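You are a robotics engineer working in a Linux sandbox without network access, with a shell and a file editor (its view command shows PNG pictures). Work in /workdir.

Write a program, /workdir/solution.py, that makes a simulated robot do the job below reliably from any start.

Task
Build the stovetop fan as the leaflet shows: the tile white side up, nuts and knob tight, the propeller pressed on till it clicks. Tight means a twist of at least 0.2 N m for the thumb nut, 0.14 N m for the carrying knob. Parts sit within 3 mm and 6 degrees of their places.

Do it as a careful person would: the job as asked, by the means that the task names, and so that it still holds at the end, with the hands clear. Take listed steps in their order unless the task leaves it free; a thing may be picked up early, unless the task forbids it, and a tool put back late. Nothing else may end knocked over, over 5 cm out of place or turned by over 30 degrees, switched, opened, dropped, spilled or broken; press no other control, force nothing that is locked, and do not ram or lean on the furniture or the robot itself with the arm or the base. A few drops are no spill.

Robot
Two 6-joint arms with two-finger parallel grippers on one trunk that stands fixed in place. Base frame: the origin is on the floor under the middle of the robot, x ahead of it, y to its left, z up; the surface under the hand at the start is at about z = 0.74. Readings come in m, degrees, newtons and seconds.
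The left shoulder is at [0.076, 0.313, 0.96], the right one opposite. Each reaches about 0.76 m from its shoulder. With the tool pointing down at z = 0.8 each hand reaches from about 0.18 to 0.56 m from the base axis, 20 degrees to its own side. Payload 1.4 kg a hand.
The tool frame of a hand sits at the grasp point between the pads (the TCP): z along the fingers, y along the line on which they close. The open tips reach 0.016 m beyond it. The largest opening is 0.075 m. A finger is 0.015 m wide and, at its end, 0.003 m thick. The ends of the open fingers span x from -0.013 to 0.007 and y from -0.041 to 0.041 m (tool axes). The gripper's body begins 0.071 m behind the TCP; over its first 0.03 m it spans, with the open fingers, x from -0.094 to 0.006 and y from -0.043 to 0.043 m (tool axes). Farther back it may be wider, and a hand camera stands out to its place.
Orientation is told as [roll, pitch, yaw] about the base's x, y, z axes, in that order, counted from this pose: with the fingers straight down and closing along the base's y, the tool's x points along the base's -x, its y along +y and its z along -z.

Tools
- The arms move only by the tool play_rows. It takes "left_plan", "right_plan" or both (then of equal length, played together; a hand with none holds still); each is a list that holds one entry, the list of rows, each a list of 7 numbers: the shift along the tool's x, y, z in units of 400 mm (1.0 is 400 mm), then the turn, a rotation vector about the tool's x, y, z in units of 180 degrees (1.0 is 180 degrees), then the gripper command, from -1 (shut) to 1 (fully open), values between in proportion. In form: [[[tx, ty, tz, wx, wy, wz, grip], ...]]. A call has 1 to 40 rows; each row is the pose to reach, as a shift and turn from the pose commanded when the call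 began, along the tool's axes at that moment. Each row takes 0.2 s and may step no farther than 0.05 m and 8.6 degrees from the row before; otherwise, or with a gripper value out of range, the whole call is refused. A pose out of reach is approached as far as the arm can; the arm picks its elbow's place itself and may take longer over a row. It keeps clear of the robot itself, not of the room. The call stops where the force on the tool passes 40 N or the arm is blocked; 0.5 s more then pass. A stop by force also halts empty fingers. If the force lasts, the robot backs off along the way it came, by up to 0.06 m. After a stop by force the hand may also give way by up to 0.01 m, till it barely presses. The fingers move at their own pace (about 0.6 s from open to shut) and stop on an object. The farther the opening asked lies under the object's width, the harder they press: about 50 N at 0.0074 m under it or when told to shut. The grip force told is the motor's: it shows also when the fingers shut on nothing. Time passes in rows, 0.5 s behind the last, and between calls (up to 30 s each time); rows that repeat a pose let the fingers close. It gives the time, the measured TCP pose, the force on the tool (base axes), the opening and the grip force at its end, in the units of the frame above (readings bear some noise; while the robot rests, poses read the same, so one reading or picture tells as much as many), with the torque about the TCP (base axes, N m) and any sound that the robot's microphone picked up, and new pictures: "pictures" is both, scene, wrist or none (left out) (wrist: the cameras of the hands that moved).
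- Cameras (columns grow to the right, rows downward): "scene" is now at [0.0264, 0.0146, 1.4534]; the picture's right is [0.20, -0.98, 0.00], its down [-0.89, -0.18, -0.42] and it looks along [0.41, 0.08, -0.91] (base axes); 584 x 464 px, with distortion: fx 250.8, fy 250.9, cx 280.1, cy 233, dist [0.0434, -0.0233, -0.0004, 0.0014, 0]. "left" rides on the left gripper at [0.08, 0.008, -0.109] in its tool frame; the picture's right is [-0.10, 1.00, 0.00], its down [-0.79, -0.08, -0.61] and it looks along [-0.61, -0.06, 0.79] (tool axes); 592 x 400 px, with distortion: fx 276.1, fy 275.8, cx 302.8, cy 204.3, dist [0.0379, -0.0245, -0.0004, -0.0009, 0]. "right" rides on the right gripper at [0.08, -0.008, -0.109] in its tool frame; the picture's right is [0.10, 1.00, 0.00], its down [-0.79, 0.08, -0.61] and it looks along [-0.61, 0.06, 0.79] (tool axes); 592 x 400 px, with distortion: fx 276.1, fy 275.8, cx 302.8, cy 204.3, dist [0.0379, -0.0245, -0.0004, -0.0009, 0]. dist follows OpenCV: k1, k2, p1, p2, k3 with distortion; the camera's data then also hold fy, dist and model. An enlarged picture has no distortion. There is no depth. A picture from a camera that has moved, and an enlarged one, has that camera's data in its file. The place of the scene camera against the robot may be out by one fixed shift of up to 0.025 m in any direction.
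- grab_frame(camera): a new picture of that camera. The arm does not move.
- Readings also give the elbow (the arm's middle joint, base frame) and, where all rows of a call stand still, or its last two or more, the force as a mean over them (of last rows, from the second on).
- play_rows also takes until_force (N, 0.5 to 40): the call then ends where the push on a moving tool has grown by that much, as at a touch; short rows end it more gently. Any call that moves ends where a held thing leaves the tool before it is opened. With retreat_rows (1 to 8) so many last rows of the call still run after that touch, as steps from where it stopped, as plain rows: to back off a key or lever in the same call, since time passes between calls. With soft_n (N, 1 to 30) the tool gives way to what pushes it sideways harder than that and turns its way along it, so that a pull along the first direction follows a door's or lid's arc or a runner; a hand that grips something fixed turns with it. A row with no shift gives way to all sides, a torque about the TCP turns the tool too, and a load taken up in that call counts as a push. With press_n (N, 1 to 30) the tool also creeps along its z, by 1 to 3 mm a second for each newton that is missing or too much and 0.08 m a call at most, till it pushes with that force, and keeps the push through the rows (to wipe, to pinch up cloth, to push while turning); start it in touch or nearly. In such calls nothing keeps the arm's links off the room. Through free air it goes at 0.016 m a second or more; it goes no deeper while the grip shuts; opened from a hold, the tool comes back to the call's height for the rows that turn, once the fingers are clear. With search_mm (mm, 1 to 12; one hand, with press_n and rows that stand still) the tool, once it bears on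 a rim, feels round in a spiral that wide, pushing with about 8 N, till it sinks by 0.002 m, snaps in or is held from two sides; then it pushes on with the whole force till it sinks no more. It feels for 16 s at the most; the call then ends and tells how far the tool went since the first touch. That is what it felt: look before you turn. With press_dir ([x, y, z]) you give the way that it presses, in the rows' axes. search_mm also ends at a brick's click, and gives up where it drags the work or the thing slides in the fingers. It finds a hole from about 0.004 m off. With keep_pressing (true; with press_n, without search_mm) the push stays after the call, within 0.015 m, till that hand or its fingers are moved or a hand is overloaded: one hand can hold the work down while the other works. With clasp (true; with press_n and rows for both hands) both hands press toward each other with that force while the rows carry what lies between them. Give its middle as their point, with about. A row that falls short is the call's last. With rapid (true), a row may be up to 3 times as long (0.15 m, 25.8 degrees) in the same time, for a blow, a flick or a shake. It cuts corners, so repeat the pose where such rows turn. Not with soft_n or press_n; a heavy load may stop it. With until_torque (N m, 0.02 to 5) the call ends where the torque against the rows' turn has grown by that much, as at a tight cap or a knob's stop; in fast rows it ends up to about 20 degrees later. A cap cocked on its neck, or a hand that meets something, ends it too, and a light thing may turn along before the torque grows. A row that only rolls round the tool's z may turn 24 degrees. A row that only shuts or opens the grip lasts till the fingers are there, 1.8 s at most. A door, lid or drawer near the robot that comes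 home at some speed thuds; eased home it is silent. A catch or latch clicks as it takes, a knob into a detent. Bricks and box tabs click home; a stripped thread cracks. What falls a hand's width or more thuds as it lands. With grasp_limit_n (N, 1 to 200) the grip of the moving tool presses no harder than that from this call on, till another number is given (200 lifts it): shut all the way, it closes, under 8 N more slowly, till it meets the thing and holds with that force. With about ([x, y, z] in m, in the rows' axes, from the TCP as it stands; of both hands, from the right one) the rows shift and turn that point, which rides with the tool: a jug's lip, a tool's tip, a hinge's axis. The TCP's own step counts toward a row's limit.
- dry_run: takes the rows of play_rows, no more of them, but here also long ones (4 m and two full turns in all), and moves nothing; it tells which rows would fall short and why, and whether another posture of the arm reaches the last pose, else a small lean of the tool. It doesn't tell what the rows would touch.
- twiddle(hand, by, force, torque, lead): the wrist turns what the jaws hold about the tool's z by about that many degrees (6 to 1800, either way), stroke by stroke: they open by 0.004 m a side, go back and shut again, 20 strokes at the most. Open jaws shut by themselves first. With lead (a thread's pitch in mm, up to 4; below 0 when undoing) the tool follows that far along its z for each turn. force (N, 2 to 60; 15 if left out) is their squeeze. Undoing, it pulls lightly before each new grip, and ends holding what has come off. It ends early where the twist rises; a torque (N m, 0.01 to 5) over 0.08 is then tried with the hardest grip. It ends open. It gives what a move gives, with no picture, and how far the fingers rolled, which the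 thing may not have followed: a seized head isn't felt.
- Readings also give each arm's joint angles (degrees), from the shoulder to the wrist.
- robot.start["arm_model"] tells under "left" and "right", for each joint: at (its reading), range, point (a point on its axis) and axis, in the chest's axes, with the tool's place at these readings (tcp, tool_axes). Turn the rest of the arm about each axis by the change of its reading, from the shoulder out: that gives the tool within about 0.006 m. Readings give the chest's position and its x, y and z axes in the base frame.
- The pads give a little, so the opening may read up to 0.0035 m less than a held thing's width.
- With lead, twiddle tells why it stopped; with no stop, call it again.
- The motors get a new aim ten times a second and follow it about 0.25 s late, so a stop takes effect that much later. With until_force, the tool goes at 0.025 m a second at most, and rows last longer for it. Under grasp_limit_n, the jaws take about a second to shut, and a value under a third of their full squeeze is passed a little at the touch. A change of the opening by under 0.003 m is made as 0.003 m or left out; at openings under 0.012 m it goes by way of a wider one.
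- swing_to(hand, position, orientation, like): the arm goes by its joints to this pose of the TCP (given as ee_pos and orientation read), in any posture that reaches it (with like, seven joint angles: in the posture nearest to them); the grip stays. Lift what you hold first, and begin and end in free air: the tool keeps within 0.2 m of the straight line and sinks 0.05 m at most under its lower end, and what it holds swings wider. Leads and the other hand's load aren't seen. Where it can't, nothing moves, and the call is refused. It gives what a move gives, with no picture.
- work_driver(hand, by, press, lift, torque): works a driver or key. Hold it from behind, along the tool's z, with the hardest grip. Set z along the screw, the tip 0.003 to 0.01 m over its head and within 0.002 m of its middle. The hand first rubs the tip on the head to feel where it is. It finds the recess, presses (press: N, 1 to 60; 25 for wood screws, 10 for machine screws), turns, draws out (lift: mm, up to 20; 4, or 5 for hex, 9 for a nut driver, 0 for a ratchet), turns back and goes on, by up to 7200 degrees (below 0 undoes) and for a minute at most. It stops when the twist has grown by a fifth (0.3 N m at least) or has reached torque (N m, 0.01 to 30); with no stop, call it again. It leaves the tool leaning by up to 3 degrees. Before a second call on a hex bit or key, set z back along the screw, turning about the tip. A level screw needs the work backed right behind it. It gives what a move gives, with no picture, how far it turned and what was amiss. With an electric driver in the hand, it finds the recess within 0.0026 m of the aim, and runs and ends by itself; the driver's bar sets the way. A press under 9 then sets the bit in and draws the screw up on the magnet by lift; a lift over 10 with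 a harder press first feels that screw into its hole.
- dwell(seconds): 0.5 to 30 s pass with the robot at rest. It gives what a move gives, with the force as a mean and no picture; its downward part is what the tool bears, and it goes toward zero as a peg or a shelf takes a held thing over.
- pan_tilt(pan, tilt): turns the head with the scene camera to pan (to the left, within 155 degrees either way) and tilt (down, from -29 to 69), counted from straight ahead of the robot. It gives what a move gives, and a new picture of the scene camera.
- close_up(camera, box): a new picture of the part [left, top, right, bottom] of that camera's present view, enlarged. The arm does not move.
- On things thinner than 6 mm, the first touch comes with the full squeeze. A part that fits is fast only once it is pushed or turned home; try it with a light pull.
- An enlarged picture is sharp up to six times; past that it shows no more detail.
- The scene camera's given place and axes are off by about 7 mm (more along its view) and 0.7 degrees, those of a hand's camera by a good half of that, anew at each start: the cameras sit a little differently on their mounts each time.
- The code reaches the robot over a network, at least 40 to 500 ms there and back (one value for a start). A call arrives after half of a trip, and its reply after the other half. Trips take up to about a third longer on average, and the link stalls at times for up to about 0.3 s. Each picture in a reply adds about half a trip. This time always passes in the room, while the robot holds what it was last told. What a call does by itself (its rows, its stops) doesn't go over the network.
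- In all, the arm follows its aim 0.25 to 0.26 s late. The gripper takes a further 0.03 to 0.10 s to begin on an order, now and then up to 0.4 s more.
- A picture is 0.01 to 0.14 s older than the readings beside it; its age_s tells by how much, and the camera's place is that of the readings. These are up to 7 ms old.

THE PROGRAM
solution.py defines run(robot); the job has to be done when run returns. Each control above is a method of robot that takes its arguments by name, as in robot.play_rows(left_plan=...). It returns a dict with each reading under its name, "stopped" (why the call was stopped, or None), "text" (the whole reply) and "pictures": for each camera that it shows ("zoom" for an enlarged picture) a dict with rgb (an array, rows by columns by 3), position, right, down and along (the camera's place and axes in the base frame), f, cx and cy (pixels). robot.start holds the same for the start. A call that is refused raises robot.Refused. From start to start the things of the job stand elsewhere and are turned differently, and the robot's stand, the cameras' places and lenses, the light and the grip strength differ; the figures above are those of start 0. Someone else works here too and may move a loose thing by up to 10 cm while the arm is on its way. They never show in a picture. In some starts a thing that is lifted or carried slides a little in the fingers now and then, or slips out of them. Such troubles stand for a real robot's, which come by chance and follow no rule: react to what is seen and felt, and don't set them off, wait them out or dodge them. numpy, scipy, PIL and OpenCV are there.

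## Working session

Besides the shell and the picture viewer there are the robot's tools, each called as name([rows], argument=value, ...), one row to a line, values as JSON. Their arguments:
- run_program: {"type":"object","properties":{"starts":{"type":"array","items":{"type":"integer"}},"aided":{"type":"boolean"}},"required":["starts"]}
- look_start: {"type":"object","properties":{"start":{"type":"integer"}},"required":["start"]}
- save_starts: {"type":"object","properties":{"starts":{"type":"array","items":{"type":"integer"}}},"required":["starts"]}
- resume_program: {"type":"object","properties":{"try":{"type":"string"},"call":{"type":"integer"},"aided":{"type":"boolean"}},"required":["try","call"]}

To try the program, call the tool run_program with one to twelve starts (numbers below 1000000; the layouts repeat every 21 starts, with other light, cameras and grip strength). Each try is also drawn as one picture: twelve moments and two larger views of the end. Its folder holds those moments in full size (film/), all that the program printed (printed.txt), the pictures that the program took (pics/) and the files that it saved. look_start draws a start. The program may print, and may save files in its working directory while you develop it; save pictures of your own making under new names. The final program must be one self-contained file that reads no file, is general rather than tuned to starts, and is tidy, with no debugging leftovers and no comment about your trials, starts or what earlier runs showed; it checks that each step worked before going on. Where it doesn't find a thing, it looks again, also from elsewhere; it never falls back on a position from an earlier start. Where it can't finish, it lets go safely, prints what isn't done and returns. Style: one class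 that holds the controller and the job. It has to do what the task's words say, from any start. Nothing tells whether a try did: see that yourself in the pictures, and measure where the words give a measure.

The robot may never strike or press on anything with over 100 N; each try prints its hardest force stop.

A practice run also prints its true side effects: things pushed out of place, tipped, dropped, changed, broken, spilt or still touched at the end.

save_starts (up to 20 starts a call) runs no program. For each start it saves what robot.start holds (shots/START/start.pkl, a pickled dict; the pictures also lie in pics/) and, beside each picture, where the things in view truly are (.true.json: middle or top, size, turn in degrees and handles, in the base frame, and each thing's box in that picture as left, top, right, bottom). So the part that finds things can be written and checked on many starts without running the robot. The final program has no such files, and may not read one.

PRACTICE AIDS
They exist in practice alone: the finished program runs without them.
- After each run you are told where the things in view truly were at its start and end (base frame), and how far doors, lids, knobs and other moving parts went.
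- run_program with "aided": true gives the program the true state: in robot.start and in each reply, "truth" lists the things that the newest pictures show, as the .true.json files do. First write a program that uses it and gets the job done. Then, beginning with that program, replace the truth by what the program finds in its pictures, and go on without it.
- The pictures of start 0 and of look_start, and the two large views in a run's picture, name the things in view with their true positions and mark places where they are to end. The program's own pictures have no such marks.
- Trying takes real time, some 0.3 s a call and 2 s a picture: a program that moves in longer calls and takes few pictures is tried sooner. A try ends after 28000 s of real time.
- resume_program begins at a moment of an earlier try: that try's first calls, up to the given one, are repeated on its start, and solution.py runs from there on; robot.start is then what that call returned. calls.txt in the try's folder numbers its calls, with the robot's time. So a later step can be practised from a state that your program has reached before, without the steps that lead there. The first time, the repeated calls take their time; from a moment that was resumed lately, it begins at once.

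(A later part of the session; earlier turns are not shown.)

```bash
cd /workdir; cat src/k_motion.py src/l_looking.py
```

```text
SEEN = .45    # the share of a part's edges that must be found
SITES = {"right": standing(300, 70, -15), "left": standing(300, -70, 195)}    # the fan is built facing one arm
SPOTS = np.array([(x, y) for x in range(260, 541, 40) for y in range(-480, 481, 40)
                  if 270 < np.hypot(x - 60, abs(y) - 300) < 545], float)    # where parts may be put down
DOUBTS = np.r_[np.tile([1.5, 1.5, 1.5, 2.5, 2.5, 4], 2), 15, 15, 15, .5, .5, .5]
THREAD, PITCH = 6.0, 1.0    # how far over its seat a nut or the knob meets the thread, and how far a turn takes it
SWEEP_STEP = 5
RESISTING = .21    # N m: above the twist that the wrist reads on a free thread
PRESS = 12.0    # N: what keeps the fan from turning on the table
TILTS = (0, 10, 20, 30, 35, 40, 45, 50, 55)


class Setback(Exception):
    """A move or a look did not work out."""


class FanBuilder:
    """Holds the controller and the job."""

    def __init__(self, robot):
        self.robot = robot
        self.random = np.random.default_rng(0)
        self.arms = {side: SimpleNamespace(side=side, offsets=np.zeros(6), opening=OPEN, load=None, looks=1,
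                                           sag=np.zeros(6), moves=np.full(6, 2), strain=np.zeros(6)) for side in SIDES}
        self.note(robot.start)
        self.cameras = {name: make_picture(raw) for name, raw in robot.start["pictures"].items()}
        for side, arm in self.arms.items():
            arm.aim = arm.q
            arm.mount = arm.told_mount = inv(arm.read) @ self.cameras[side]["pose"]
        self.head_error, self.head_doubt = np.eye(4), 20
        self.head = SimpleNamespace(side="scene")
        self.views, self.places, self.seats, self.viewers = [], [], {}, []
        self.parts = [SimpleNamespace(name=name, kind=kind, shape=kind.shape, pose=None, hand=None, fitted=False)
                      for name, kind in KINDS.items() for _ in range(2 if name in ("spacer", "nut") else 1)]
        self.foot, _, self.block, *_ = self.parts
        self.clutter = [np.array([[0, 0, 1, -TABLE - 120]])]

    # ------------------------------------------------------------ moving

    def call(self, tool, **arguments):
        reply = getattr(self.robot, tool)(**arguments)
        self.note(reply)
        return reply

    def note(self, reply):
        for side, arm in self.arms.items():
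            if side + "_ee_pos" in reply:
                arm.read = read_pose(reply, side)
                arm.q = inverse(side, arm.read)
                arm.width = reply[side + "_width"] * 1000
                arm.force, arm.torque = np.array(reply[side + "_ft_force"]), np.array(reply[side + "_wrist_torque"])

    def tool(self, arm, q=None):
        """Where the tool truly is at these joint readings."""
        q = arm.q if q is None else q
        return forward(arm.side, q + arm.offsets)

    def joints(self, arm, pose):
        """The joint readings at which the tool is truly at this pose."""
        return inverse(arm.side, pose) - arm.offsets

    def rows(self, arm, aims, openings):
        back = inv(forward(arm.side, arm.aim))
        return [[*map(float, to_twist(back @ forward(arm.side, aim)) / np.repeat([400, 180], 3)), opening / OPEN * 2 - 1]
                for aim, opening in zip(aims, openings)]

    def send(self, arm, aims, openings=None, **options):
        """Commands these joint angles, one set a row. Gives the reason if the arm was stopped."""
        openings = [arm.opening] * len(aims) if openings is None else openings
        for k in range(0, len(aims), 40):
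            plan = {arm.side + "_plan": [self.rows(arm, aims[k:k + 40], openings[k:k + 40])]}
            reply = self.call("play_rows", **plan, **options)
            arm.aim, arm.opening = aims[k:k + 40][-1], openings[k:k + 40][-1]
            if any("out of reach" in name for name in reply):
                self.anchor(arm)
                return "out of reach"
            if reply["stopped"]:
                arm.aim = arm.q
                return reply["stopped"]
        return None

    def insist(self, arm, aims, openings=None):
        reason = self.send(arm, aims, openings)
        if reason:
            raise Setback(f"the {arm.side} arm was stopped: {reason}")

    def lead(self, arm, path, pace, last=None, aim=None):
        """The aims that take the joints along a path in spite of their friction and sag."""
        def steps(a, b, share):
            twist = to_twist(inv(forward(arm.side, a)) @ forward(arm.side, b))
            size = max(np.linalg.norm(twist[:3]) / 40, np.linalg.norm(twist[3:]) / 7, np.abs(b - a).max() / 6)
            return int(size / share) + 1

        last, aims = (arm.q, [arm.aim]) if last is None else (last, [aim])
        for q in path:
            ahead = play(q) * np.sign(q - last) * (np.abs(q - last) > .02) - arm.sag + arm.strain
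            for aim in within_limits(np.linspace(last, q, steps(last, q, pace) + 1)[1:] + ahead):
                aims += list(np.linspace(aims[-1], aim, steps(aims[-1], aim, 1) + 1)[1:])
            last = q
        return aims[1:]

    def follow(self, arm, path, pace=.7, free=True):
        """Moves along a path of joint angles. What a move in free air ends off tells the sag."""
        start, before, aims = arm.q, [arm.q, *path][-2], self.lead(arm, path, pace)
        self.insist(arm, aims + [aims[-1]] * 2 + [within_limits(path[-1] - arm.sag + arm.strain)])
        if free and joint_margin(path[-1]) > 2 and path[-1][2] > 55:
            telling = (np.abs(path[-1] - before) > .2) | (np.abs(path[-1] - start) < .02)
            arm.moves = np.minimum(arm.moves, 1 if np.abs(path[-1] - start).max() > 25 else 2) + telling
            arm.sag = np.clip(arm.sag + (arm.q - path[-1]) * telling / np.maximum(arm.moves, 1), -3.5, 3.5)

    def line(self, arm, start, goal):
        twist = to_twist(inv(start) @ goal)
        count = int(max(np.linalg.norm(twist[:3]) / 15, np.linalg.norm(twist[3:]) / 8)) + 1
        return [self.joints(arm, blend(start, goal, (k + 1) / count)) for k in range(count)]

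    def slide(self, arm, goal, pace=.4, free=True):
        """Moves the tool along a straight line."""
        self.follow(arm, self.line(arm, self.tool(arm), goal), pace, free)

    def nudge(self, arm, goal, point, weights, free=True, movable=1):
        """A small correction with those joints that do more good than their scatter does harm. The
        weights tell how much shifts and turns at that point of the tool matter, in the base's axes."""
        now = self.tool(arm) @ shift(*point)
        axes = weights @ np.kron(np.eye(2), now[:3, :3])
        error = axes @ to_twist(inv(now) @ goal @ shift(*point))
        effect = axes @ jacobian(arm.side, arm.q + arm.offsets, point) * movable
        choices = []
        for used in list(map(np.array, itertools.product((False, True), repeat=6)))[1:]:
            step = np.linalg.lstsq(effect * used, error, rcond=None)[0] * used
            choices.append((np.sum((error - effect @ step) ** 2) + np.sum((effect * used * SCATTER) ** 2), step))
        self.follow(arm, [arm.q + min(choices, key=lambda choice: choice[0])[1]], .4, free)

    def bear(self, arm, force, point):
        """From its next move on, the arm aims beyond its path so as to push with that force at a point of its tool."""
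        levers = jacobian(arm.side, arm.q + arm.offsets, point)[:3].T * 180 / np.pi / 1000
        arm.strain = levers @ (force @ self.tool(arm)[:3, :3]) / STIFFNESS

    def grip(self, arm, opening):
        self.send(arm, [arm.aim], [opening])

    def ease(self, arm):
        """Takes the strain off the arm."""
        arm.strain = np.zeros(6)
        self.send(arm, self.lead(arm, [arm.q], 1))

    def let_go(self, arm, opening):
        self.ease(arm)
        self.grip(arm, opening)

    def obstacles(self, without=(), margin=0, arm=None):
        """The table and, grown by the margin, what stands on it; for an arm, also the other hand."""
        solids = [*TRUNK["solids"], *self.clutter]
        for part in self.parts:
            if part.pose is not None and part.hand is None and not any(part is other for other in without):
                solids += [planes @ inv(part.pose) for planes in part.shape["solids"]]
        if arm is not None:
            solids += moved(gripper_shape(self.other(arm).width), self.tool(self.other(arm)))["solids"]
        return pack([TABLE_TOP] + [planes - [0, 0, 0, margin] for planes in solids])

    def other(self, arm):
        return self.arms["left" if arm.side == "right" else "right"]

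    def balls(self, arm):
        balls = gripper_balls(max(arm.width, arm.opening))
        return balls if arm.load is None else np.r_[balls, part_balls(arm.load.shape, arm.load.in_hand)]

    def room(self, arm, q, balls, obstacles):
        return clearance(arm_balls(arm.side, q + arm.offsets, balls), obstacles)

    def route(self, arm, start, goal):
        """Joint angles by way of which the arm gets from start to goal without touching anything."""
        balls, obstacles = self.balls(arm), self.obstacles(arm=arm)
        ends = [self.room(arm, q, balls, obstacles) - 2 for q in (start, goal)]

        def is_free(path, spare):
            for a, b in zip(path, path[1:]):
                for q in np.linspace(a, b, int(np.abs(b - a).max() / 2.5) + 2):
                    needed = min(spare, *(room + spare / 50 * np.abs(q - end).max()
                                          for room, end in zip(ends, (start, goal))))
                    if joint_margin(q) < -3 or self.room(arm, q, balls, obstacles) < needed:
                        return False
            return True

        for attempt in range(300):
            vias = []
            for end in (start, goal):
                up, back = self.random.random(2) * min(250, 6 * attempt)
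                tool = forward(arm.side, end)
                inward = unit((shoulder(arm.side) - tool[:3, 3]) * [1, 1, 0])
                vias.append(np.clip(inverse(arm.side, shift(*Z * up + inward * back / 2) @ tool), LOWEST, HIGHEST))
            if attempt > 60 and attempt % 2:
                vias.insert(1, np.clip(np.mean(vias, 0) + self.random.normal(0, 20, 6), LOWEST, HIGHEST))
            if is_free([start, *vias, goal], np.interp(attempt, (80, 250), (22, 5))):
                return [*vias, goal] if attempt else [goal]
        raise Setback(f"the {arm.side} arm finds no free way")

    def travel(self, arm, goal):
        self.follow(arm, self.route(arm, arm.q, self.joints(arm, goal)), .5 if arm.load else .8)

    def anchor(self, arm):
        """In free air: commands the present pose anew, so that the command is known again."""
        pose = forward(arm.side, arm.q)
        orientation = Rotation.from_matrix((pose @ DOWN)[:3, :3]).as_euler("xyz", degrees=True)
        arm.aim = arm.q
        try:
            self.call("swing_to", hand=arm.side, position=list(pose[:3, 3] / 1000), orientation=list(orientation))
        except self.robot.Refused:
            pass

    def park(self, arm):
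        sign = SIDES[arm.side]
        goal = shift(170, 490 * sign, 950) @ pointing(60 * sign, 10)
        if np.abs(self.joints(arm, goal) - arm.q).max() > 8:
            self.travel(arm, goal)
    # ------------------------------------------------------------ looking

    def camera(self, name):
        """That camera's whole view as it is now, without a new picture."""
        if name == "scene":
            return dict(self.cameras[name], pose=self.cameras[name]["pose"] @ self.head_error)
        return dict(self.cameras[name], pose=self.tool(self.arms[name]) @ self.arms[name].mount)

    def zoom(self, name, points, margin):
        """An enlarged picture of these points and of a margin round them."""
        view = self.camera(name)
        pixels, depth = project(view, points)
        size, spare = view["size"], (margin * view["f"] / depth)[:, None]
        low, high = np.clip((pixels - spare).min(0), 0, size), np.clip((pixels + spare).max(0), 0, size)
        half = size * np.clip(np.max((high - low) / size), 1 / 6, .98) / 2
        middle = np.clip((low + high) / 2, half, size - half)
        reply = self.call("close_up", camera=name, box=[int(v) for v in (*(middle - half), *(middle + half))])
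        picture = make_picture(reply["pictures"]["zoom"])
        if name in self.arms:    # the camera's given pose tells the joint angles with less noise than the readings
            arm = self.arms[name]
            arm.looks += 1
            arm.told_mount = blend(arm.told_mount, inv(arm.read) @ picture["pose"], 1 / min(arm.looks, 12))
            arm.q = inverse(name, picture["pose"] @ inv(arm.told_mount))
        return dict(picture, pose=self.camera(name)["pose"])

    def blockers(self, without=()):
        """The solids that may hide something."""
        solids = TRUNK["solids"][:1]
        for arm in self.arms.values():
            solids += moved(gripper_shape(arm.width), self.tool(arm))["solids"][:-1]
        for part in self.parts:
            if part.pose is not None and not any(part is other for other in without):
                pose = part.pose if part.hand is None else self.tool(part.hand) @ part.in_hand
                solids += [planes @ inv(pose) for planes in part.shape["solids"]]
        return solids

    def find_mount(self, arm):
        """Finds where the hand's camera truly sits from the outline of the fingers."""
        for azimuth in (0, -30, 30):
            self.travel(arm, shift(200, 300 * SIDES[arm.side], 950) @ pointing(azimuth, 10))
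            self.grip(arm, 50)
            outline, tool = finger_outline(arm.width), self.tool(arm)
            picture = self.zoom(arm.side, apply(tool, outline["point"]), 10)
            guesses = [tool @ shift(*arm.mount[:3, 2] * depth) for depth in range(-18, 19, 6)]
            pose, quality = search_pose(outline, guesses, [picture], leeway([8, 8, 8, .15, .15, .15]), reach=12)
            if quality > .6:
                arm.mount = inv(pose) @ picture["pose"]
                return
        raise Setback(f"the {arm.side} camera does not show the fingers")

    def viewpoint(self, arm, point, swing, tilt, nearest):
        """A free pose from which the hand's camera looks at the point, or None."""
        balls, obstacles = self.balls(arm), self.obstacles(arm=arm)
        azimuth = heading(point - shoulder(arm.side)) + swing
        for distance, more in itertools.product(np.arange(nearest, 420, 30), (0, 10, 20, 30)):
            pose = shift(*point) @ pointing(azimuth, tilt + more) @ shift(*-apply(arm.mount, [0, 0, distance]))
            q = self.joints(arm, pose)
            if joint_margin(q) > 2 and self.room(arm, q, balls, obstacles) > 30:
                return pose
        return None

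    def survey(self):
        """Parks the arms and finds the loose parts and the leaflet with the scene camera."""
        for arm in self.arms.values():
            self.park(arm)
        corners = [[[x + dx, y + dy, TABLE] for dx in (0, 340) for dy in (0, 320)]
                   for x in (200, 540) for y in range(-640, 640, 320)]
        chart = table_map([self.zoom("scene", np.array(points), 8) for points in corners])
        eye = self.camera("scene")["pose"][:3, 3]
        allowed = cv2.fillConvexPoly(np.zeros(chart.shape[:2], np.uint8), largest_patch(chart[..., 0] < .1), 1)
        sheet = largest_patch((chart[..., 0] > .12) & (chart[..., 2] > .2) & (allowed > 0))
        self.clutter = []
        if cv2.contourArea(sheet) > 100 ** 2:
            cv2.fillConvexPoly(allowed, sheet, 0)
            self.clutter = leaflet_solids(MAP_CORNER - sheet[:, ::-1])
        allowed = cv2.erode(allowed, np.ones((9, 9)))
        for part in self.parts:
            part.pose = part.pose if part.fitted else None
        for part in self.parts:
            if not part.fitted:
                part.pose = self.spot(part, chart, allowed, eye)
            if part.pose is not None:
                outline = cv2.convexHull(map_pixels(apply(part.pose, part.shape["point"]), eye))
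                cover = cv2.fillConvexPoly(np.zeros_like(allowed), outline, 1)
                allowed[cv2.dilate(cover, np.ones((7, 7))) > 0] = 0

    def spot(self, part, chart, allowed, eye):
        """Tries the likeliest patches of the map for the part: gives its pose, or None."""
        kind, best = part.kind, (.42, None)
        for point, _ in colour_spots(chart, allowed, kind.colour, kind.spread, kind.size, 4):
            point = eye + (point - eye) * (TABLE + kind.middle[2] - eye[2]) / (point[2] - eye[2])
            picture = self.zoom("scene", point[None], kind.size + 20)
            guesses = [shift(*point) @ turn(Z, yaw) @ shift(*-kind.middle)
                       for yaw in np.arange(0, max(kind.period, 1), 8 if kind.size > 50 else 12)]
            pose, quality = search_pose(part.shape, guesses, [picture], leeway([50, 50, self.head_doubt, .5, .5, 10]),
                                        self.blockers([part]), reach=8 + kind.size / 4, tries=8, level=TABLE)
            best = max(best, (quality, pose), key=lambda fit: fit[0])
            if quality > .66:
                break
        return best[1]

    def sight(self, part, name, reach, stiffness=None):
        """Looks at a standing part and notes its pose. Gives the picture if the part showed in it."""
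        picture = self.zoom(name, apply(part.pose, part.shape["point"]), reach + 3)
        stiffness = leeway([30, 30, 2.5, .7, .7, 10 if part.kind.period else .01]) if stiffness is None else stiffness
        yaws = np.linspace(-1, 1, 2 * int(reach / 8) + 1) * reach / 3 if part.kind.period and reach >= 8 else [0]
        guesses = [part.pose @ turn(Z, yaw) for yaw in yaws]
        pose, quality = search_pose(part.shape, guesses, [picture], stiffness, self.blockers([part]), reach, 5,
                                    part.pose[2, 3])
        if quality < SEEN:
            return None
        part.pose = pose
        return picture

    def find_front(self, block):
        """Only its pocket tells the block's front from its back: looks for that till it is sure."""
        arms = sorted(self.arms.values(), key=lambda arm: np.linalg.norm(block.pose[:3, 3] - shoulder(arm.side)))
        evidence = 0
        for arm, swing in itertools.product(arms, (0, -40, 40)):
            tool = self.viewpoint(arm, apply(block.pose, block.kind.middle), swing, 10, 200)
            if tool is not None and abs(evidence) < 8:
                self.park(self.other(arm))
                self.travel(arm, tool)
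                picture = self.sight(block, arm.side, 22)
                if picture is None:
                    raise Setback("the block is not where it was")
                for sign, yaw in ((1, 0), (-1, 180)):
                    evidence += sign * pocket_evidence(block.shape, block.pose @ turn(Z, yaw), picture, self.blockers([block]))
        block.pose = block.pose @ turn(Z, 180 * (evidence < 0))

    def calibrate(self):
        """Looks at the foot with all cameras, and works out by how much the joint readings and the
        scene camera's given pose are off."""
        foot, place = self.foot, len(self.places)
        free = leeway([50, 50, 50, 5, 5, 10])
        if self.sight(foot, "scene", 15, leeway([50, 50, 50, 1, 1, 10])):
            self.views.append((place, None, self.cameras["scene"]["pose"], inv(self.camera("scene")["pose"]) @ foot.pose))
        self.places.append(foot.pose[:, :])
        self.adjust()
        for arm in self.arms.values():
            seen = 0
            for swing, tilt in ((0, 0), (-40, 0), (40, 0), (0, 25), (-30, 20), (30, 20)):
                pose = self.viewpoint(arm, apply(foot.pose, foot.kind.middle), swing, tilt, 240)
                if pose is None or seen >= (2 if place else 4):
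                    continue
                self.travel(arm, pose)
                if self.sight(foot, arm.side, 12 if seen or place else 45, free):
                    self.views.append((place, arm, arm.q, inv(self.camera(arm.side)["pose"]) @ foot.pose))
                    self.adjust()
                    seen += 1
            self.park(arm)

    def adjust(self):
        """Fits the joints' offsets, the scene camera's error and the foot's places to all views."""
        def unpack(values):
            self.arms["left"].offsets, self.arms["right"].offsets = values[:6], values[6:12]
            self.head_error = from_twist(values[12:18])
            return [standing(*place) for place in values[18:].reshape(-1, 3)]

        def misfit(values):
            places, misses = unpack(values), [values[:18] / DOUBTS]
            for place, arm, reading, seen in self.views:
                camera = reading @ self.head_error if arm is None else self.tool(arm, reading) @ arm.mount
                spread = [1.5, 1.5, 4, 1, 1, .4] if arm is None else [1, 1, 1, .35, .35, .3]
                misses.append(to_twist(inv(places[place]) @ camera @ seen) / spread)
            return np.concatenate(misses)

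        guess = np.r_[np.zeros(18), np.ravel([[*pose[:2, 3], heading(pose[:3, 0])] for pose in self.places])]
        self.places = unpack(least_squares(misfit, guess, loss="soft_l1", f_scale=2).x)
        self.foot.pose, self.head_doubt = self.places[-1], 4
```

```bash
cd /workdir; cat src/m_handling.py src/n_fitting.py
```

```text
    # ------------------------------------------------------------ picking up and putting down

    def efforts(self, part, pose, ways, spare, opening):
        """For those ways to grip the part that have room at this pose, how awkward they are."""
        on_fan = [self.foot] if pose[2, 3] > TABLE + 4 else []
        obstacles, balls, rated = self.obstacles([part, *on_fan], 7), gripper_balls(opening), {}
        near = pack([planes for shape, place in [(part.shape, pose), *[(fan.shape, fan.pose) for fan in on_fan]]
                     for planes in moved(shape, place)["solids"]])
        for way in ways:
            arm, hold = self.arms[way.side], pose @ grasp(part.kind, way)
            q = self.joints(arm, hold)
            margin = joint_margin(q)
            if margin > spare and joint_margin(self.joints(arm, backed(hold))) > 1:
                placed = arm_balls(arm.side, q + arm.offsets, balls)
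                if clearance(placed, obstacles) > 1.5 and clearance(placed, near) > 1.5:
                    rated[way] = abs(way.tilt) + 2 * max(0, 20 - margin) + abs(q[5]) / 8 + abs(q[4] - 90) / 8
        return rated

    def usable(self, part, pose, ways, spare=4, choice=25, opening=None):
        """Those ways to grip the part that have room at this pose, the easiest first."""
        rated = self.efforts(part, pose, ways, spare, opening or part.kind.opening)
        return [way for way in sorted(rated, key=rated.get) if rated[way] < min(rated.values()) + choice]

    def ways(self, part, tilts=TILTS, sides=SIDES):
        return [Way(side, azimuth, tilt) for side in sides for azimuth in part.kind.azimuths for tilt in tilts]

    def in_site(self, part, pose):
        """Whether the part would be in the way of the fan, or of the hand in front of it."""
        x, y, _ = apply(inv(SITES[self.front.side]) @ pose, part.shape["point"][::8]).T
        return bool(np.any((np.abs(x) < 100) & (y > -230) & (y < 95)))

    def is_vacant(self, part, pose):
        """Whether the part can stand at this pose, clear of the other parts and of the building site."""
        points = apply(pose, part.shape["point"][::8])[:, :2]
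        if part is not self.foot and self.in_site(part, pose):
            return False
        others = [apply(other.pose, other.shape["point"][::8])[:, :2] for other in self.parts
                  if other is not part and other.pose is not None and other.hand is None]
        return all(cdist(points, other).min() > 35 for other in others)

    def plan_hop(self, part, is_goal, ways=None):
        """A way to grip the part and a place to put it, from which it can be gripped as wanted, or at
        least more easily than now."""
        for spare in (4, 0):
            ways = ways or self.usable(part, resting(part.pose), self.ways(part), spare)
        ways = [way for side in SIDES for way in [way for way in ways if way.side == side][:4]]
        spots = sorted(SPOTS, key=lambda spot: np.linalg.norm(spot - part.pose[:2, 3]))
        best = (-np.inf, None, None)
        for spot, way in itertools.product(spots, ways):
            outward = heading(spot - shoulder(way.side)[:2]) - way.azimuth
            for swing in (0, -20, 20, -40, 40, -60, 60, -80, 80):
                pose = standing(*spot, outward + swing)
                if self.is_vacant(part, pose) and self.usable(part, pose, [way], 8):
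                    if is_goal(pose):
                        return way, pose
                    score = self.random.random() * 30 - np.linalg.norm(spot - [400, 0]) / 5 + abs(swing) / 4
                    best = max(best, (score, way, pose), key=lambda choice: choice[0])
        if best[1] is None:
            raise Setback(f"no hand can take the {part.name}")
        return best[1:]

    def fetch(self, part, wanted):
        """Gets the part into a hand in one of the wanted ways, with regrips on the table as needed."""
        if part.pose is None:
            raise Setback(f"the {part.name} is not to be seen")
        if part.name == "block":
            self.find_front(part)
        for _ in range(5):
            ways = self.usable(part, resting(part.pose), wanted, 8)
            if ways:
                self.pick(part, ways[0])
                return ways[0]
            way, pose = self.plan_hop(part, lambda pose: self.usable(part, pose, wanted, 14))
            self.pick(part, way)
            self.put(part, pose)
        raise Setback(f"the {part.name} does not come to lie as needed")

    def pick(self, part, way):
        arm, kind = self.arms[way.side], part.kind
        hold = grasp(kind, way)
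        self.park(self.other(arm))
        self.grip(arm, kind.opening)
        self.travel(arm, shift(z=15) @ backed(part.pose @ hold))
        if not self.sight(part, arm.side, 22):
            raise Setback(f"the {part.name} is not where it was")
        self.slide(arm, backed(upright(part.pose) @ hold))
        if not self.sight(part, arm.side, 6):
            raise Setback(f"the {part.name} has gone")
        self.slide(arm, upright(part.pose) @ hold, free=False)
        for attempt in range(8):
            if not self.sight(part, arm.side, 3):
                raise Setback(f"the {part.name} is not between the fingers")
            goal = upright(part.pose) @ hold
            miss = (apply(goal, kind.pad) - apply(self.tool(arm), kind.pad)) * [1, 1, 2]
            if np.linalg.norm(miss) < 1.8 + attempt / 5 + kind.size / 100:
                break
            self.nudge(arm, goal, kind.pad, np.diag([1, 1, 2, .7, .7, .7]), False)
        self.grip(arm, 0)
        part.in_hand, part.hold = centred(inv(self.tool(arm)) @ upright(part.pose), hold), hold
        part.hand, part.way, part.width, part.clarity, arm.load = arm, way, arm.width, .8, part
        self.inspect(arm)
        arm.bare_sag, arm.moves = arm.sag, np.full(6, 0 if kind.size > 50 else 2)
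        self.slide(arm, shift(z=40) @ self.tool(arm) @ shift(z=-10))
        self.inspect(arm)

    def inspect(self, arm, picture=None):
        """Checks that the hand holds its part, and finds how it sits between the fingers."""
        part = arm.load
        if not -5 < arm.width - part.kind.width < 2.5:
            raise Setback(f"the fingers do not hold the {part.name}")
        picture = picture or self.zoom(arm.side, apply(self.tool(arm) @ part.in_hand, part.shape["point"]), 6)
        pad = self.tool(arm) @ shift(*part.kind.pad)
        pose, expected = self.tool(arm) @ part.in_hand, self.tool(arm) @ centred(part.in_hand, part.hold)
        known = ([picture], leeway([4, .4, 4, .7, 4, 1], inv(pose) @ pad), self.blockers([part]))
        found, quality = fit_pose(part.shape, pose, *known, 1, expected)
        if quality < part.clarity - .1:
            guesses = [pad @ turn(Y, angle) @ inv(pad) @ pose for angle in range(-20, 21, 5)]
            other, merit = max(fit_pose(part.shape, pose, *known, 3, expected), search_pose(part.shape, guesses, *known),
                               key=lambda fit: fit[1])
            if merit > quality + .04:
                found, quality = other, merit
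        if quality < SEEN:
            raise Setback(f"the {part.name} does not show between the fingers")
        part.in_hand, part.clarity = inv(self.tool(arm)) @ found, quality

    def put(self, part, pose):
        """Stands the held part on the table."""
        arm = part.hand
        self.travel(arm, shift(z=30) @ pose @ inv(part.in_hand))
        self.inspect(arm)
        self.slide(arm, shift(z=6) @ pose @ inv(part.in_hand))
        self.slide(arm, shift(z=-4) @ pose @ inv(part.in_hand), .1, False)
        self.release(arm, part.kind.opening)
        part.pose = upright(part.pose, TABLE)
        self.withdraw(arm)
        if not self.sight(part, arm.side, 10):
            raise Setback(f"the {part.name} does not stand where it was put")

    def release(self, arm, opening):
        part = arm.load
        part.pose, part.hand, arm.load = self.tool(arm) @ part.in_hand, None, None
        arm.sag = arm.bare_sag
        self.let_go(arm, opening)

    def withdraw(self, arm):
        self.slide(arm, backed(self.tool(arm)))

    def choose_roles(self):
        """The fan will face that arm for which the foot needs no regrip, and which has its parts nearer."""
        def bother(side):
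            wanted = self.usable(self.foot, SITES[side], self.ways(self.foot), 8, 100)
            across = [part.pose[1, 3] * SIDES[side] < 0 for part in self.parts
                      if part.name in ("thermometer", "motor", "propeller") and part.pose is not None]
            return sum(across) + 4 * (not self.usable(self.foot, self.foot.pose, wanted, 8))

        self.front = self.arms[min(SIDES, key=bother)]
        self.rear = self.other(self.front)

    def set_up_foot(self):
        """Clears the building site and stands the foot on it."""
        site = SITES[self.front.side]
        for part in self.parts[1:]:
            if part.pose is not None and self.in_site(part, part.pose):
                way, pose = self.plan_hop(part, lambda pose: True)
                self.pick(part, way)
                self.put(part, pose)
        self.fetch(self.foot, self.usable(self.foot, site, self.ways(self.foot), 8, 100))
        self.put(self.foot, site)
        self.foot.fitted = True
    # ------------------------------------------------------------ fitting parts to the fan

    def look_at_fan(self, arm, point, reach=4, margin=36):
        """Finds the fan with the hand's camera, most exactly round this point of it."""
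        fan = self.foot
        pictures = [self.zoom(arm.side, apply(fan.pose, fan.shape["point"]), reach + 3),
                    self.zoom(arm.side, apply(fan.pose, [point]), margin)]
        stiffness, blockers = leeway([20, 20, 5, 1, 1, 5]), self.blockers([fan])
        pose, quality = fit_pose(fan.shape, fan.pose, pictures, stiffness, blockers, min(reach, 4), upright(fan.pose))
        if quality < SEEN or reach > 4:
            guesses = [upright(fan.pose) @ turn(Z, yaw) for yaw in range(-9, 10, 3)]
            pose, quality = search_pose(fan.shape, guesses, pictures, stiffness, blockers, 20)
        if quality < SEEN:
            raise Setback("the fan does not show")
        fan.pose = pose
        return pictures[1]

    def watch(self, arm, seat, reach=4):
        """Looks at the fan and at the held part. Gives the part's pose as seen from its seat."""
        part = arm.load
        point = apply(inv(self.foot.pose) @ self.tool(arm) @ part.in_hand, part.kind.middle * [1, 1, 0])
        if self.viewers:
            self.inspect(arm)
            self.watch_across(arm, point, reach)
        else:
            self.inspect(arm, self.look_at_fan(arm, point, reach))
        return inv(self.foot.pose @ seat) @ self.tool(arm) @ part.in_hand

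    def post(self, viewer, point, swings):
        """Sets a hand's camera where it sees the fan round this point from the side."""
        for swing, tilt in itertools.product(swings, (30, 20, 10)):
            tool = self.viewpoint(viewer, apply(self.foot.pose, point), swing, tilt, 230)
            if tool is not None:
                self.travel(viewer, tool)
                return self.enlist(viewer, point)
        raise Setback(f"the {viewer.side} camera finds no place to watch from")

    def enlist(self, viewer, point):
        """Has that camera watch from now on; each has a pose of its own for the fan."""
        believed = self.foot.pose
        self.look_at_fan(viewer, point, 15)
        viewer.fan, self.foot.pose = self.foot.pose, believed
        self.viewers.append(viewer)

    def watch_across(self, arm, point, reach):
        """The held part hides the fan from its own hand, so other cameras look at both."""
        fan, part = self.foot, arm.load
        held, believed, pictures = self.tool(arm) @ part.in_hand, fan.pose, []
        for viewer in self.viewers:
            fan.pose = viewer.fan
            picture = self.look_at_fan(viewer, point, 2, 85 if part is self.block else 55)
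            viewer.fan, fan.pose = fan.pose, believed
            pictures.append(dict(picture, pose=believed @ inv(viewer.fan) @ picture["pose"]))
        known = (pictures, leeway([8, 8, 8, 2, 2, 2]), self.blockers([part]))
        pose, quality = fit_pose(part.shape, held, *known)
        if quality < SEEN + .1 or reach > 4:
            pose, quality = search_pose(part.shape, [held], *known, 15)
        if quality < SEEN:
            raise Setback(f"the {part.name} does not show at the fan")
        fan.pose = held @ inv(pose) @ believed

    def hand_for(self, arm, seat):
        """The tool's pose that has the held part at this place on the fan; a round part keeps its turn."""
        part, goal = arm.load, self.foot.pose @ seat
        yaw = heading((inv(goal) @ self.tool(arm) @ part.in_hand)[:3, 0])
        return goal @ turn(Z, yaw - wrap(yaw, part.kind.period or 1e-3)) @ inv(part.in_hand)

    def stroke(self, arm):
        """How the held part's underside moves for a degree of the shoulder, which alone lowers it most surely."""
        point = arm.load.in_hand[:3, 3]
        return self.tool(arm)[:3, :3] @ jacobian(arm.side, arm.q + arm.offsets, point)[:3, 1]

    def line_up(self, arm, entry, exact):
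        """Brings the held part just over the entry, so that a stroke of the shoulder takes it in."""
        for attempt in range(16):
            self.watch(arm, entry)
            slope = self.stroke(arm) / self.stroke(arm)[2]
            goal, point = shift(*slope * 4) @ self.hand_for(arm, entry), arm.load.in_hand[:3, 3]
            weights = np.diag([1, 1, .2, .5, .5, arm.load.kind.size / 100 if arm.load.kind.period else .05])
            weights[:2, 2] = -slope[:2]
            now = self.tool(arm) @ shift(*point)
            error = weights @ np.kron(np.eye(2), now[:3, :3]) @ to_twist(inv(now) @ goal @ shift(*point))
            if np.hypot(*error[:2]) < exact * (1 + attempt / 10) and np.abs(error[2:]).max() < .55 + attempt / 30:
                return
            self.nudge(arm, goal, point, weights)
        raise Setback(f"the {arm.load.name} does not come to rest over its place")

    def sink(self, arm, entry, depth):
        """Lowers the held part by the shoulder, aiming a little beyond that depth. Gives how deep it got."""
        height = (inv(self.foot.pose @ entry) @ self.tool(arm) @ arm.load.in_hand)[2, 3]
        self.follow(arm, [arm.q + np.eye(6)[1] * (height + depth + 4) / -self.stroke(arm)[2]], .1, False)
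        return -self.watch(arm, entry)[2, 3]

    def descend(self, arm, entry, depth, exact):
        """Lines the held part up over the entry and lowers it. Gives how deep it got."""
        self.slide(arm, shift(z=8) @ self.hand_for(arm, entry))
        self.line_up(arm, entry, exact)
        return self.sink(arm, entry, depth)

    def enter(self, arm, seat, rise, depth, exact):
        """Lowers the held part till it is that deep in what guides it to its seat."""
        entry = seat @ shift(z=rise)
        for aside in (0, 0, 1, -1, 0, 2, -2, 0):
            sight = inv(self.foot.pose)[:3, :3] @ self.camera(arm.side)["pose"][:3, 2]
            if self.descend(arm, shift(*unit(sight * [1, 1, 0]) * aside * 2 * exact) @ entry, depth, exact) > .6 * depth:
                return
        raise Setback(f"the {arm.load.name} does not go in")

    def lean_in(self, part, seat, rise, tilts, nook=None):
        """For a seat that fits too closely for a straight drop: the part goes in with its near edge or
        corner first, is drawn into the nook there, and is then laid flat."""
        arm, half = self.bring(part, seat, rise, tilts), part.kind.width / 2
        nook = np.sign(apply(inv(self.foot.pose), shoulder(arm.side))) * [1, 1, 0] if nook is None else nook

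        def cocked(off, up, angle=4.5):
            return seat @ shift(*nook * (half - off) + Z * up) @ turn(unit(np.cross(Z, nook)), angle) @ shift(*-nook * half)

        self.descend(arm, cocked(2.5, rise), rise, .9)
        for pull in range(4, 9):
            before = self.watch(arm, seat)[:3, 3] * nook
            self.slide(arm, self.hand_for(arm, cocked(-pull, -1)), .15, False)
            after = self.watch(arm, seat)[:3, 3] * nook
            if after[:2].min() > -.5 and np.max(after - before) < .5:
                break
        self.slide(arm, self.hand_for(arm, cocked(-2, -1, 0)), .2, False)
        self.release(arm, part.kind.width + 10)
        self.withdraw(arm)
        return arm

    def slot_in(self, part, seat, rise, tilts):
        """For a pocket on a wall: the part slides down that wall under a light push, lower edge first."""
        arm, entry = self.bring(part, seat, rise, tilts), seat @ shift(z=rise) @ turn(X, 4)
        back = unit(apply(inv(self.foot.pose @ seat), shoulder(arm.side)) * [1, 1, 0])
        for _ in range(8):
            self.slide(arm, self.hand_for(arm, shift(*2.5 * back + 9 * Z) @ entry))
            self.line_up(arm, shift(*1.5 * back + 3 * Z) @ entry, 1.2)
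            goal, point = self.tool(arm), part.in_hand[:3, 3]
            self.bear(arm, 2.3 * self.foot.pose[:3, 1], point)
            for _ in range(6):
                self.nudge(arm, goal, point, np.diag([1, 1, .3, 1, 1, 1]), False)
                aside = self.watch(arm, entry)[0, 3]
                goal = shift(*-aside * self.foot.pose[:3, 0]) @ self.tool(arm)
                if abs(aside) < .3:
                    break
            depth = self.sink(arm, entry, 6)
            self.ease(arm)
            if depth > 4:
                return self.settle(arm, seat, 2)
        raise Setback(f"the {part.name} does not go in")

    def settle(self, arm, seat, slack):
        """Lowers the held part in its guide till it is within the slack of its seat, and lets it go."""
        for _ in range(4):
            if self.watch(arm, seat)[2, 3] < slack:
                break
            self.slide(arm, shift(z=-2) @ self.hand_for(arm, seat), .15, False)
        self.release(arm, arm.load.kind.width + 10)
        self.withdraw(arm)
        return arm

    def is_in_view(self, part, seat, eye):
        """Whether the fan leaves most of a part at this place in sight."""
        points = apply(seat, part.shape["point"][::4])
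        return hidden(points, apply(inv(self.foot.pose), eye), self.foot.shape["solids"], -.5).mean() < .3

    def bring(self, part, seat, rise, tilts, sides=SIDES):
        """Fetches the part and holds it over its seat, in a way that has room there and lets the camera see it."""
        entry = seat @ shift(z=rise + 4)
        ways = [way for way in self.ways(part, tilts, sides) if self.is_in_view(
            part, entry, (self.foot.pose @ entry @ grasp(part.kind, way) @ self.arms[way.side].mount)[:3, 3])]
        wanted = {way._replace(azimuth=(way.azimuth - yaw) % 360): yaw
                  for way in self.usable(part, self.foot.pose @ seat, ways, 6, opening=part.kind.width + 8)[::-1]
                  for yaw in range(0, 360, part.kind.period or part.kind.azimuths.step)}
        way = self.fetch(part, list(wanted))
        arm = part.hand
        self.travel(arm, self.foot.pose @ seat @ shift(z=rise + 25) @ turn(Z, wanted[way]) @ inv(part.in_hand))
        if part is self.block:
            self.post(self.other(arm), apply(entry, [0, 0, 10]), (0, -20, 20))
        if part.name == "propeller":
            self.post(self.other(arm), entry[:3, 3], np.array([55, 45, 35]) * -SIDES[arm.side])
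            self.enlist(self.head, entry[:3, 3])
        self.watch(arm, seat, 15)
        return arm

    def insert(self, part, seat, rise, tilts, exact=.35, slack=1):
        arm = self.bring(part, seat, rise, tilts)
        self.enter(arm, seat, rise, min(rise, 5), exact)
        self.settle(arm, seat, slack)
        if self.viewers:
            self.park(arm)
            arm = self.viewers.pop()
            self.foot.pose = arm.fan
        return arm

    def measure(self, arm, part, seat):
        """The pose of a part on the fan as seen from its seat, from two sides."""
        fan, point, views = self.foot, apply(seat, part.kind.middle), []
        for viewer, swing, tilt in [(arm, None, None), *itertools.product((arm, self.other(arm)), (0, -50, 50), (30, 10))]:
            tool = self.tool(arm) if swing is None else self.viewpoint(viewer, apply(fan.pose, point), swing, tilt, 170)
            if tool is None or not self.is_in_view(part, seat, (tool @ viewer.mount)[:3, 3]):
                continue
            eye = apply(inv(fan.pose) @ tool, viewer.mount[:3, 3])
            if any(angle_between(eye - point, view["pose"][:3, 3] - point) < 35 for view in views):
                continue
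            if swing is not None:
                self.travel(viewer, tool)
            picture = self.look_at_fan(viewer, point, 4 if swing is None else 15, part.kind.size / 2 + 16)
            views.append(dict(picture, pose=inv(fan.pose) @ picture["pose"]))
            if len(views) == 2:
                break
        pose, quality = fit_pose(part.shape, seat, views, leeway([3, 3, 3, 3, 3, 3]), fan.shape["solids"])
        if quality < SEEN:
            raise Setback(f"the {part.name} does not show in its place")
        return inv(seat) @ pose

    def confirm(self, arm, part, seat):
        """Checks that the part sits in its place, and counts it to the fan from now on."""
        fan = self.foot
        yaw = heading((inv(fan.pose @ seat) @ part.pose)[:3, 0])
        seat = seat @ turn(Z, yaw - wrap(yaw, part.kind.period or 1e-3))
        error = to_twist(self.measure(arm, part, seat))
        part.pose = fan.pose @ seat @ from_twist(error)
        if np.linalg.norm(error[:3]) > 2.5 or np.hypot(*error[3:5]) > 4:
            raise Setback(f"the {part.name} does not sit in its place")
        self.seats[part.name] = seat @ standing(*error[[0, 1, 5]] / 2, 0)
        fan.shape = union(fan.shape, moved(part.shape, self.seats[part.name]))
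        self.parts = [other for other in self.parts if other is not part]
```

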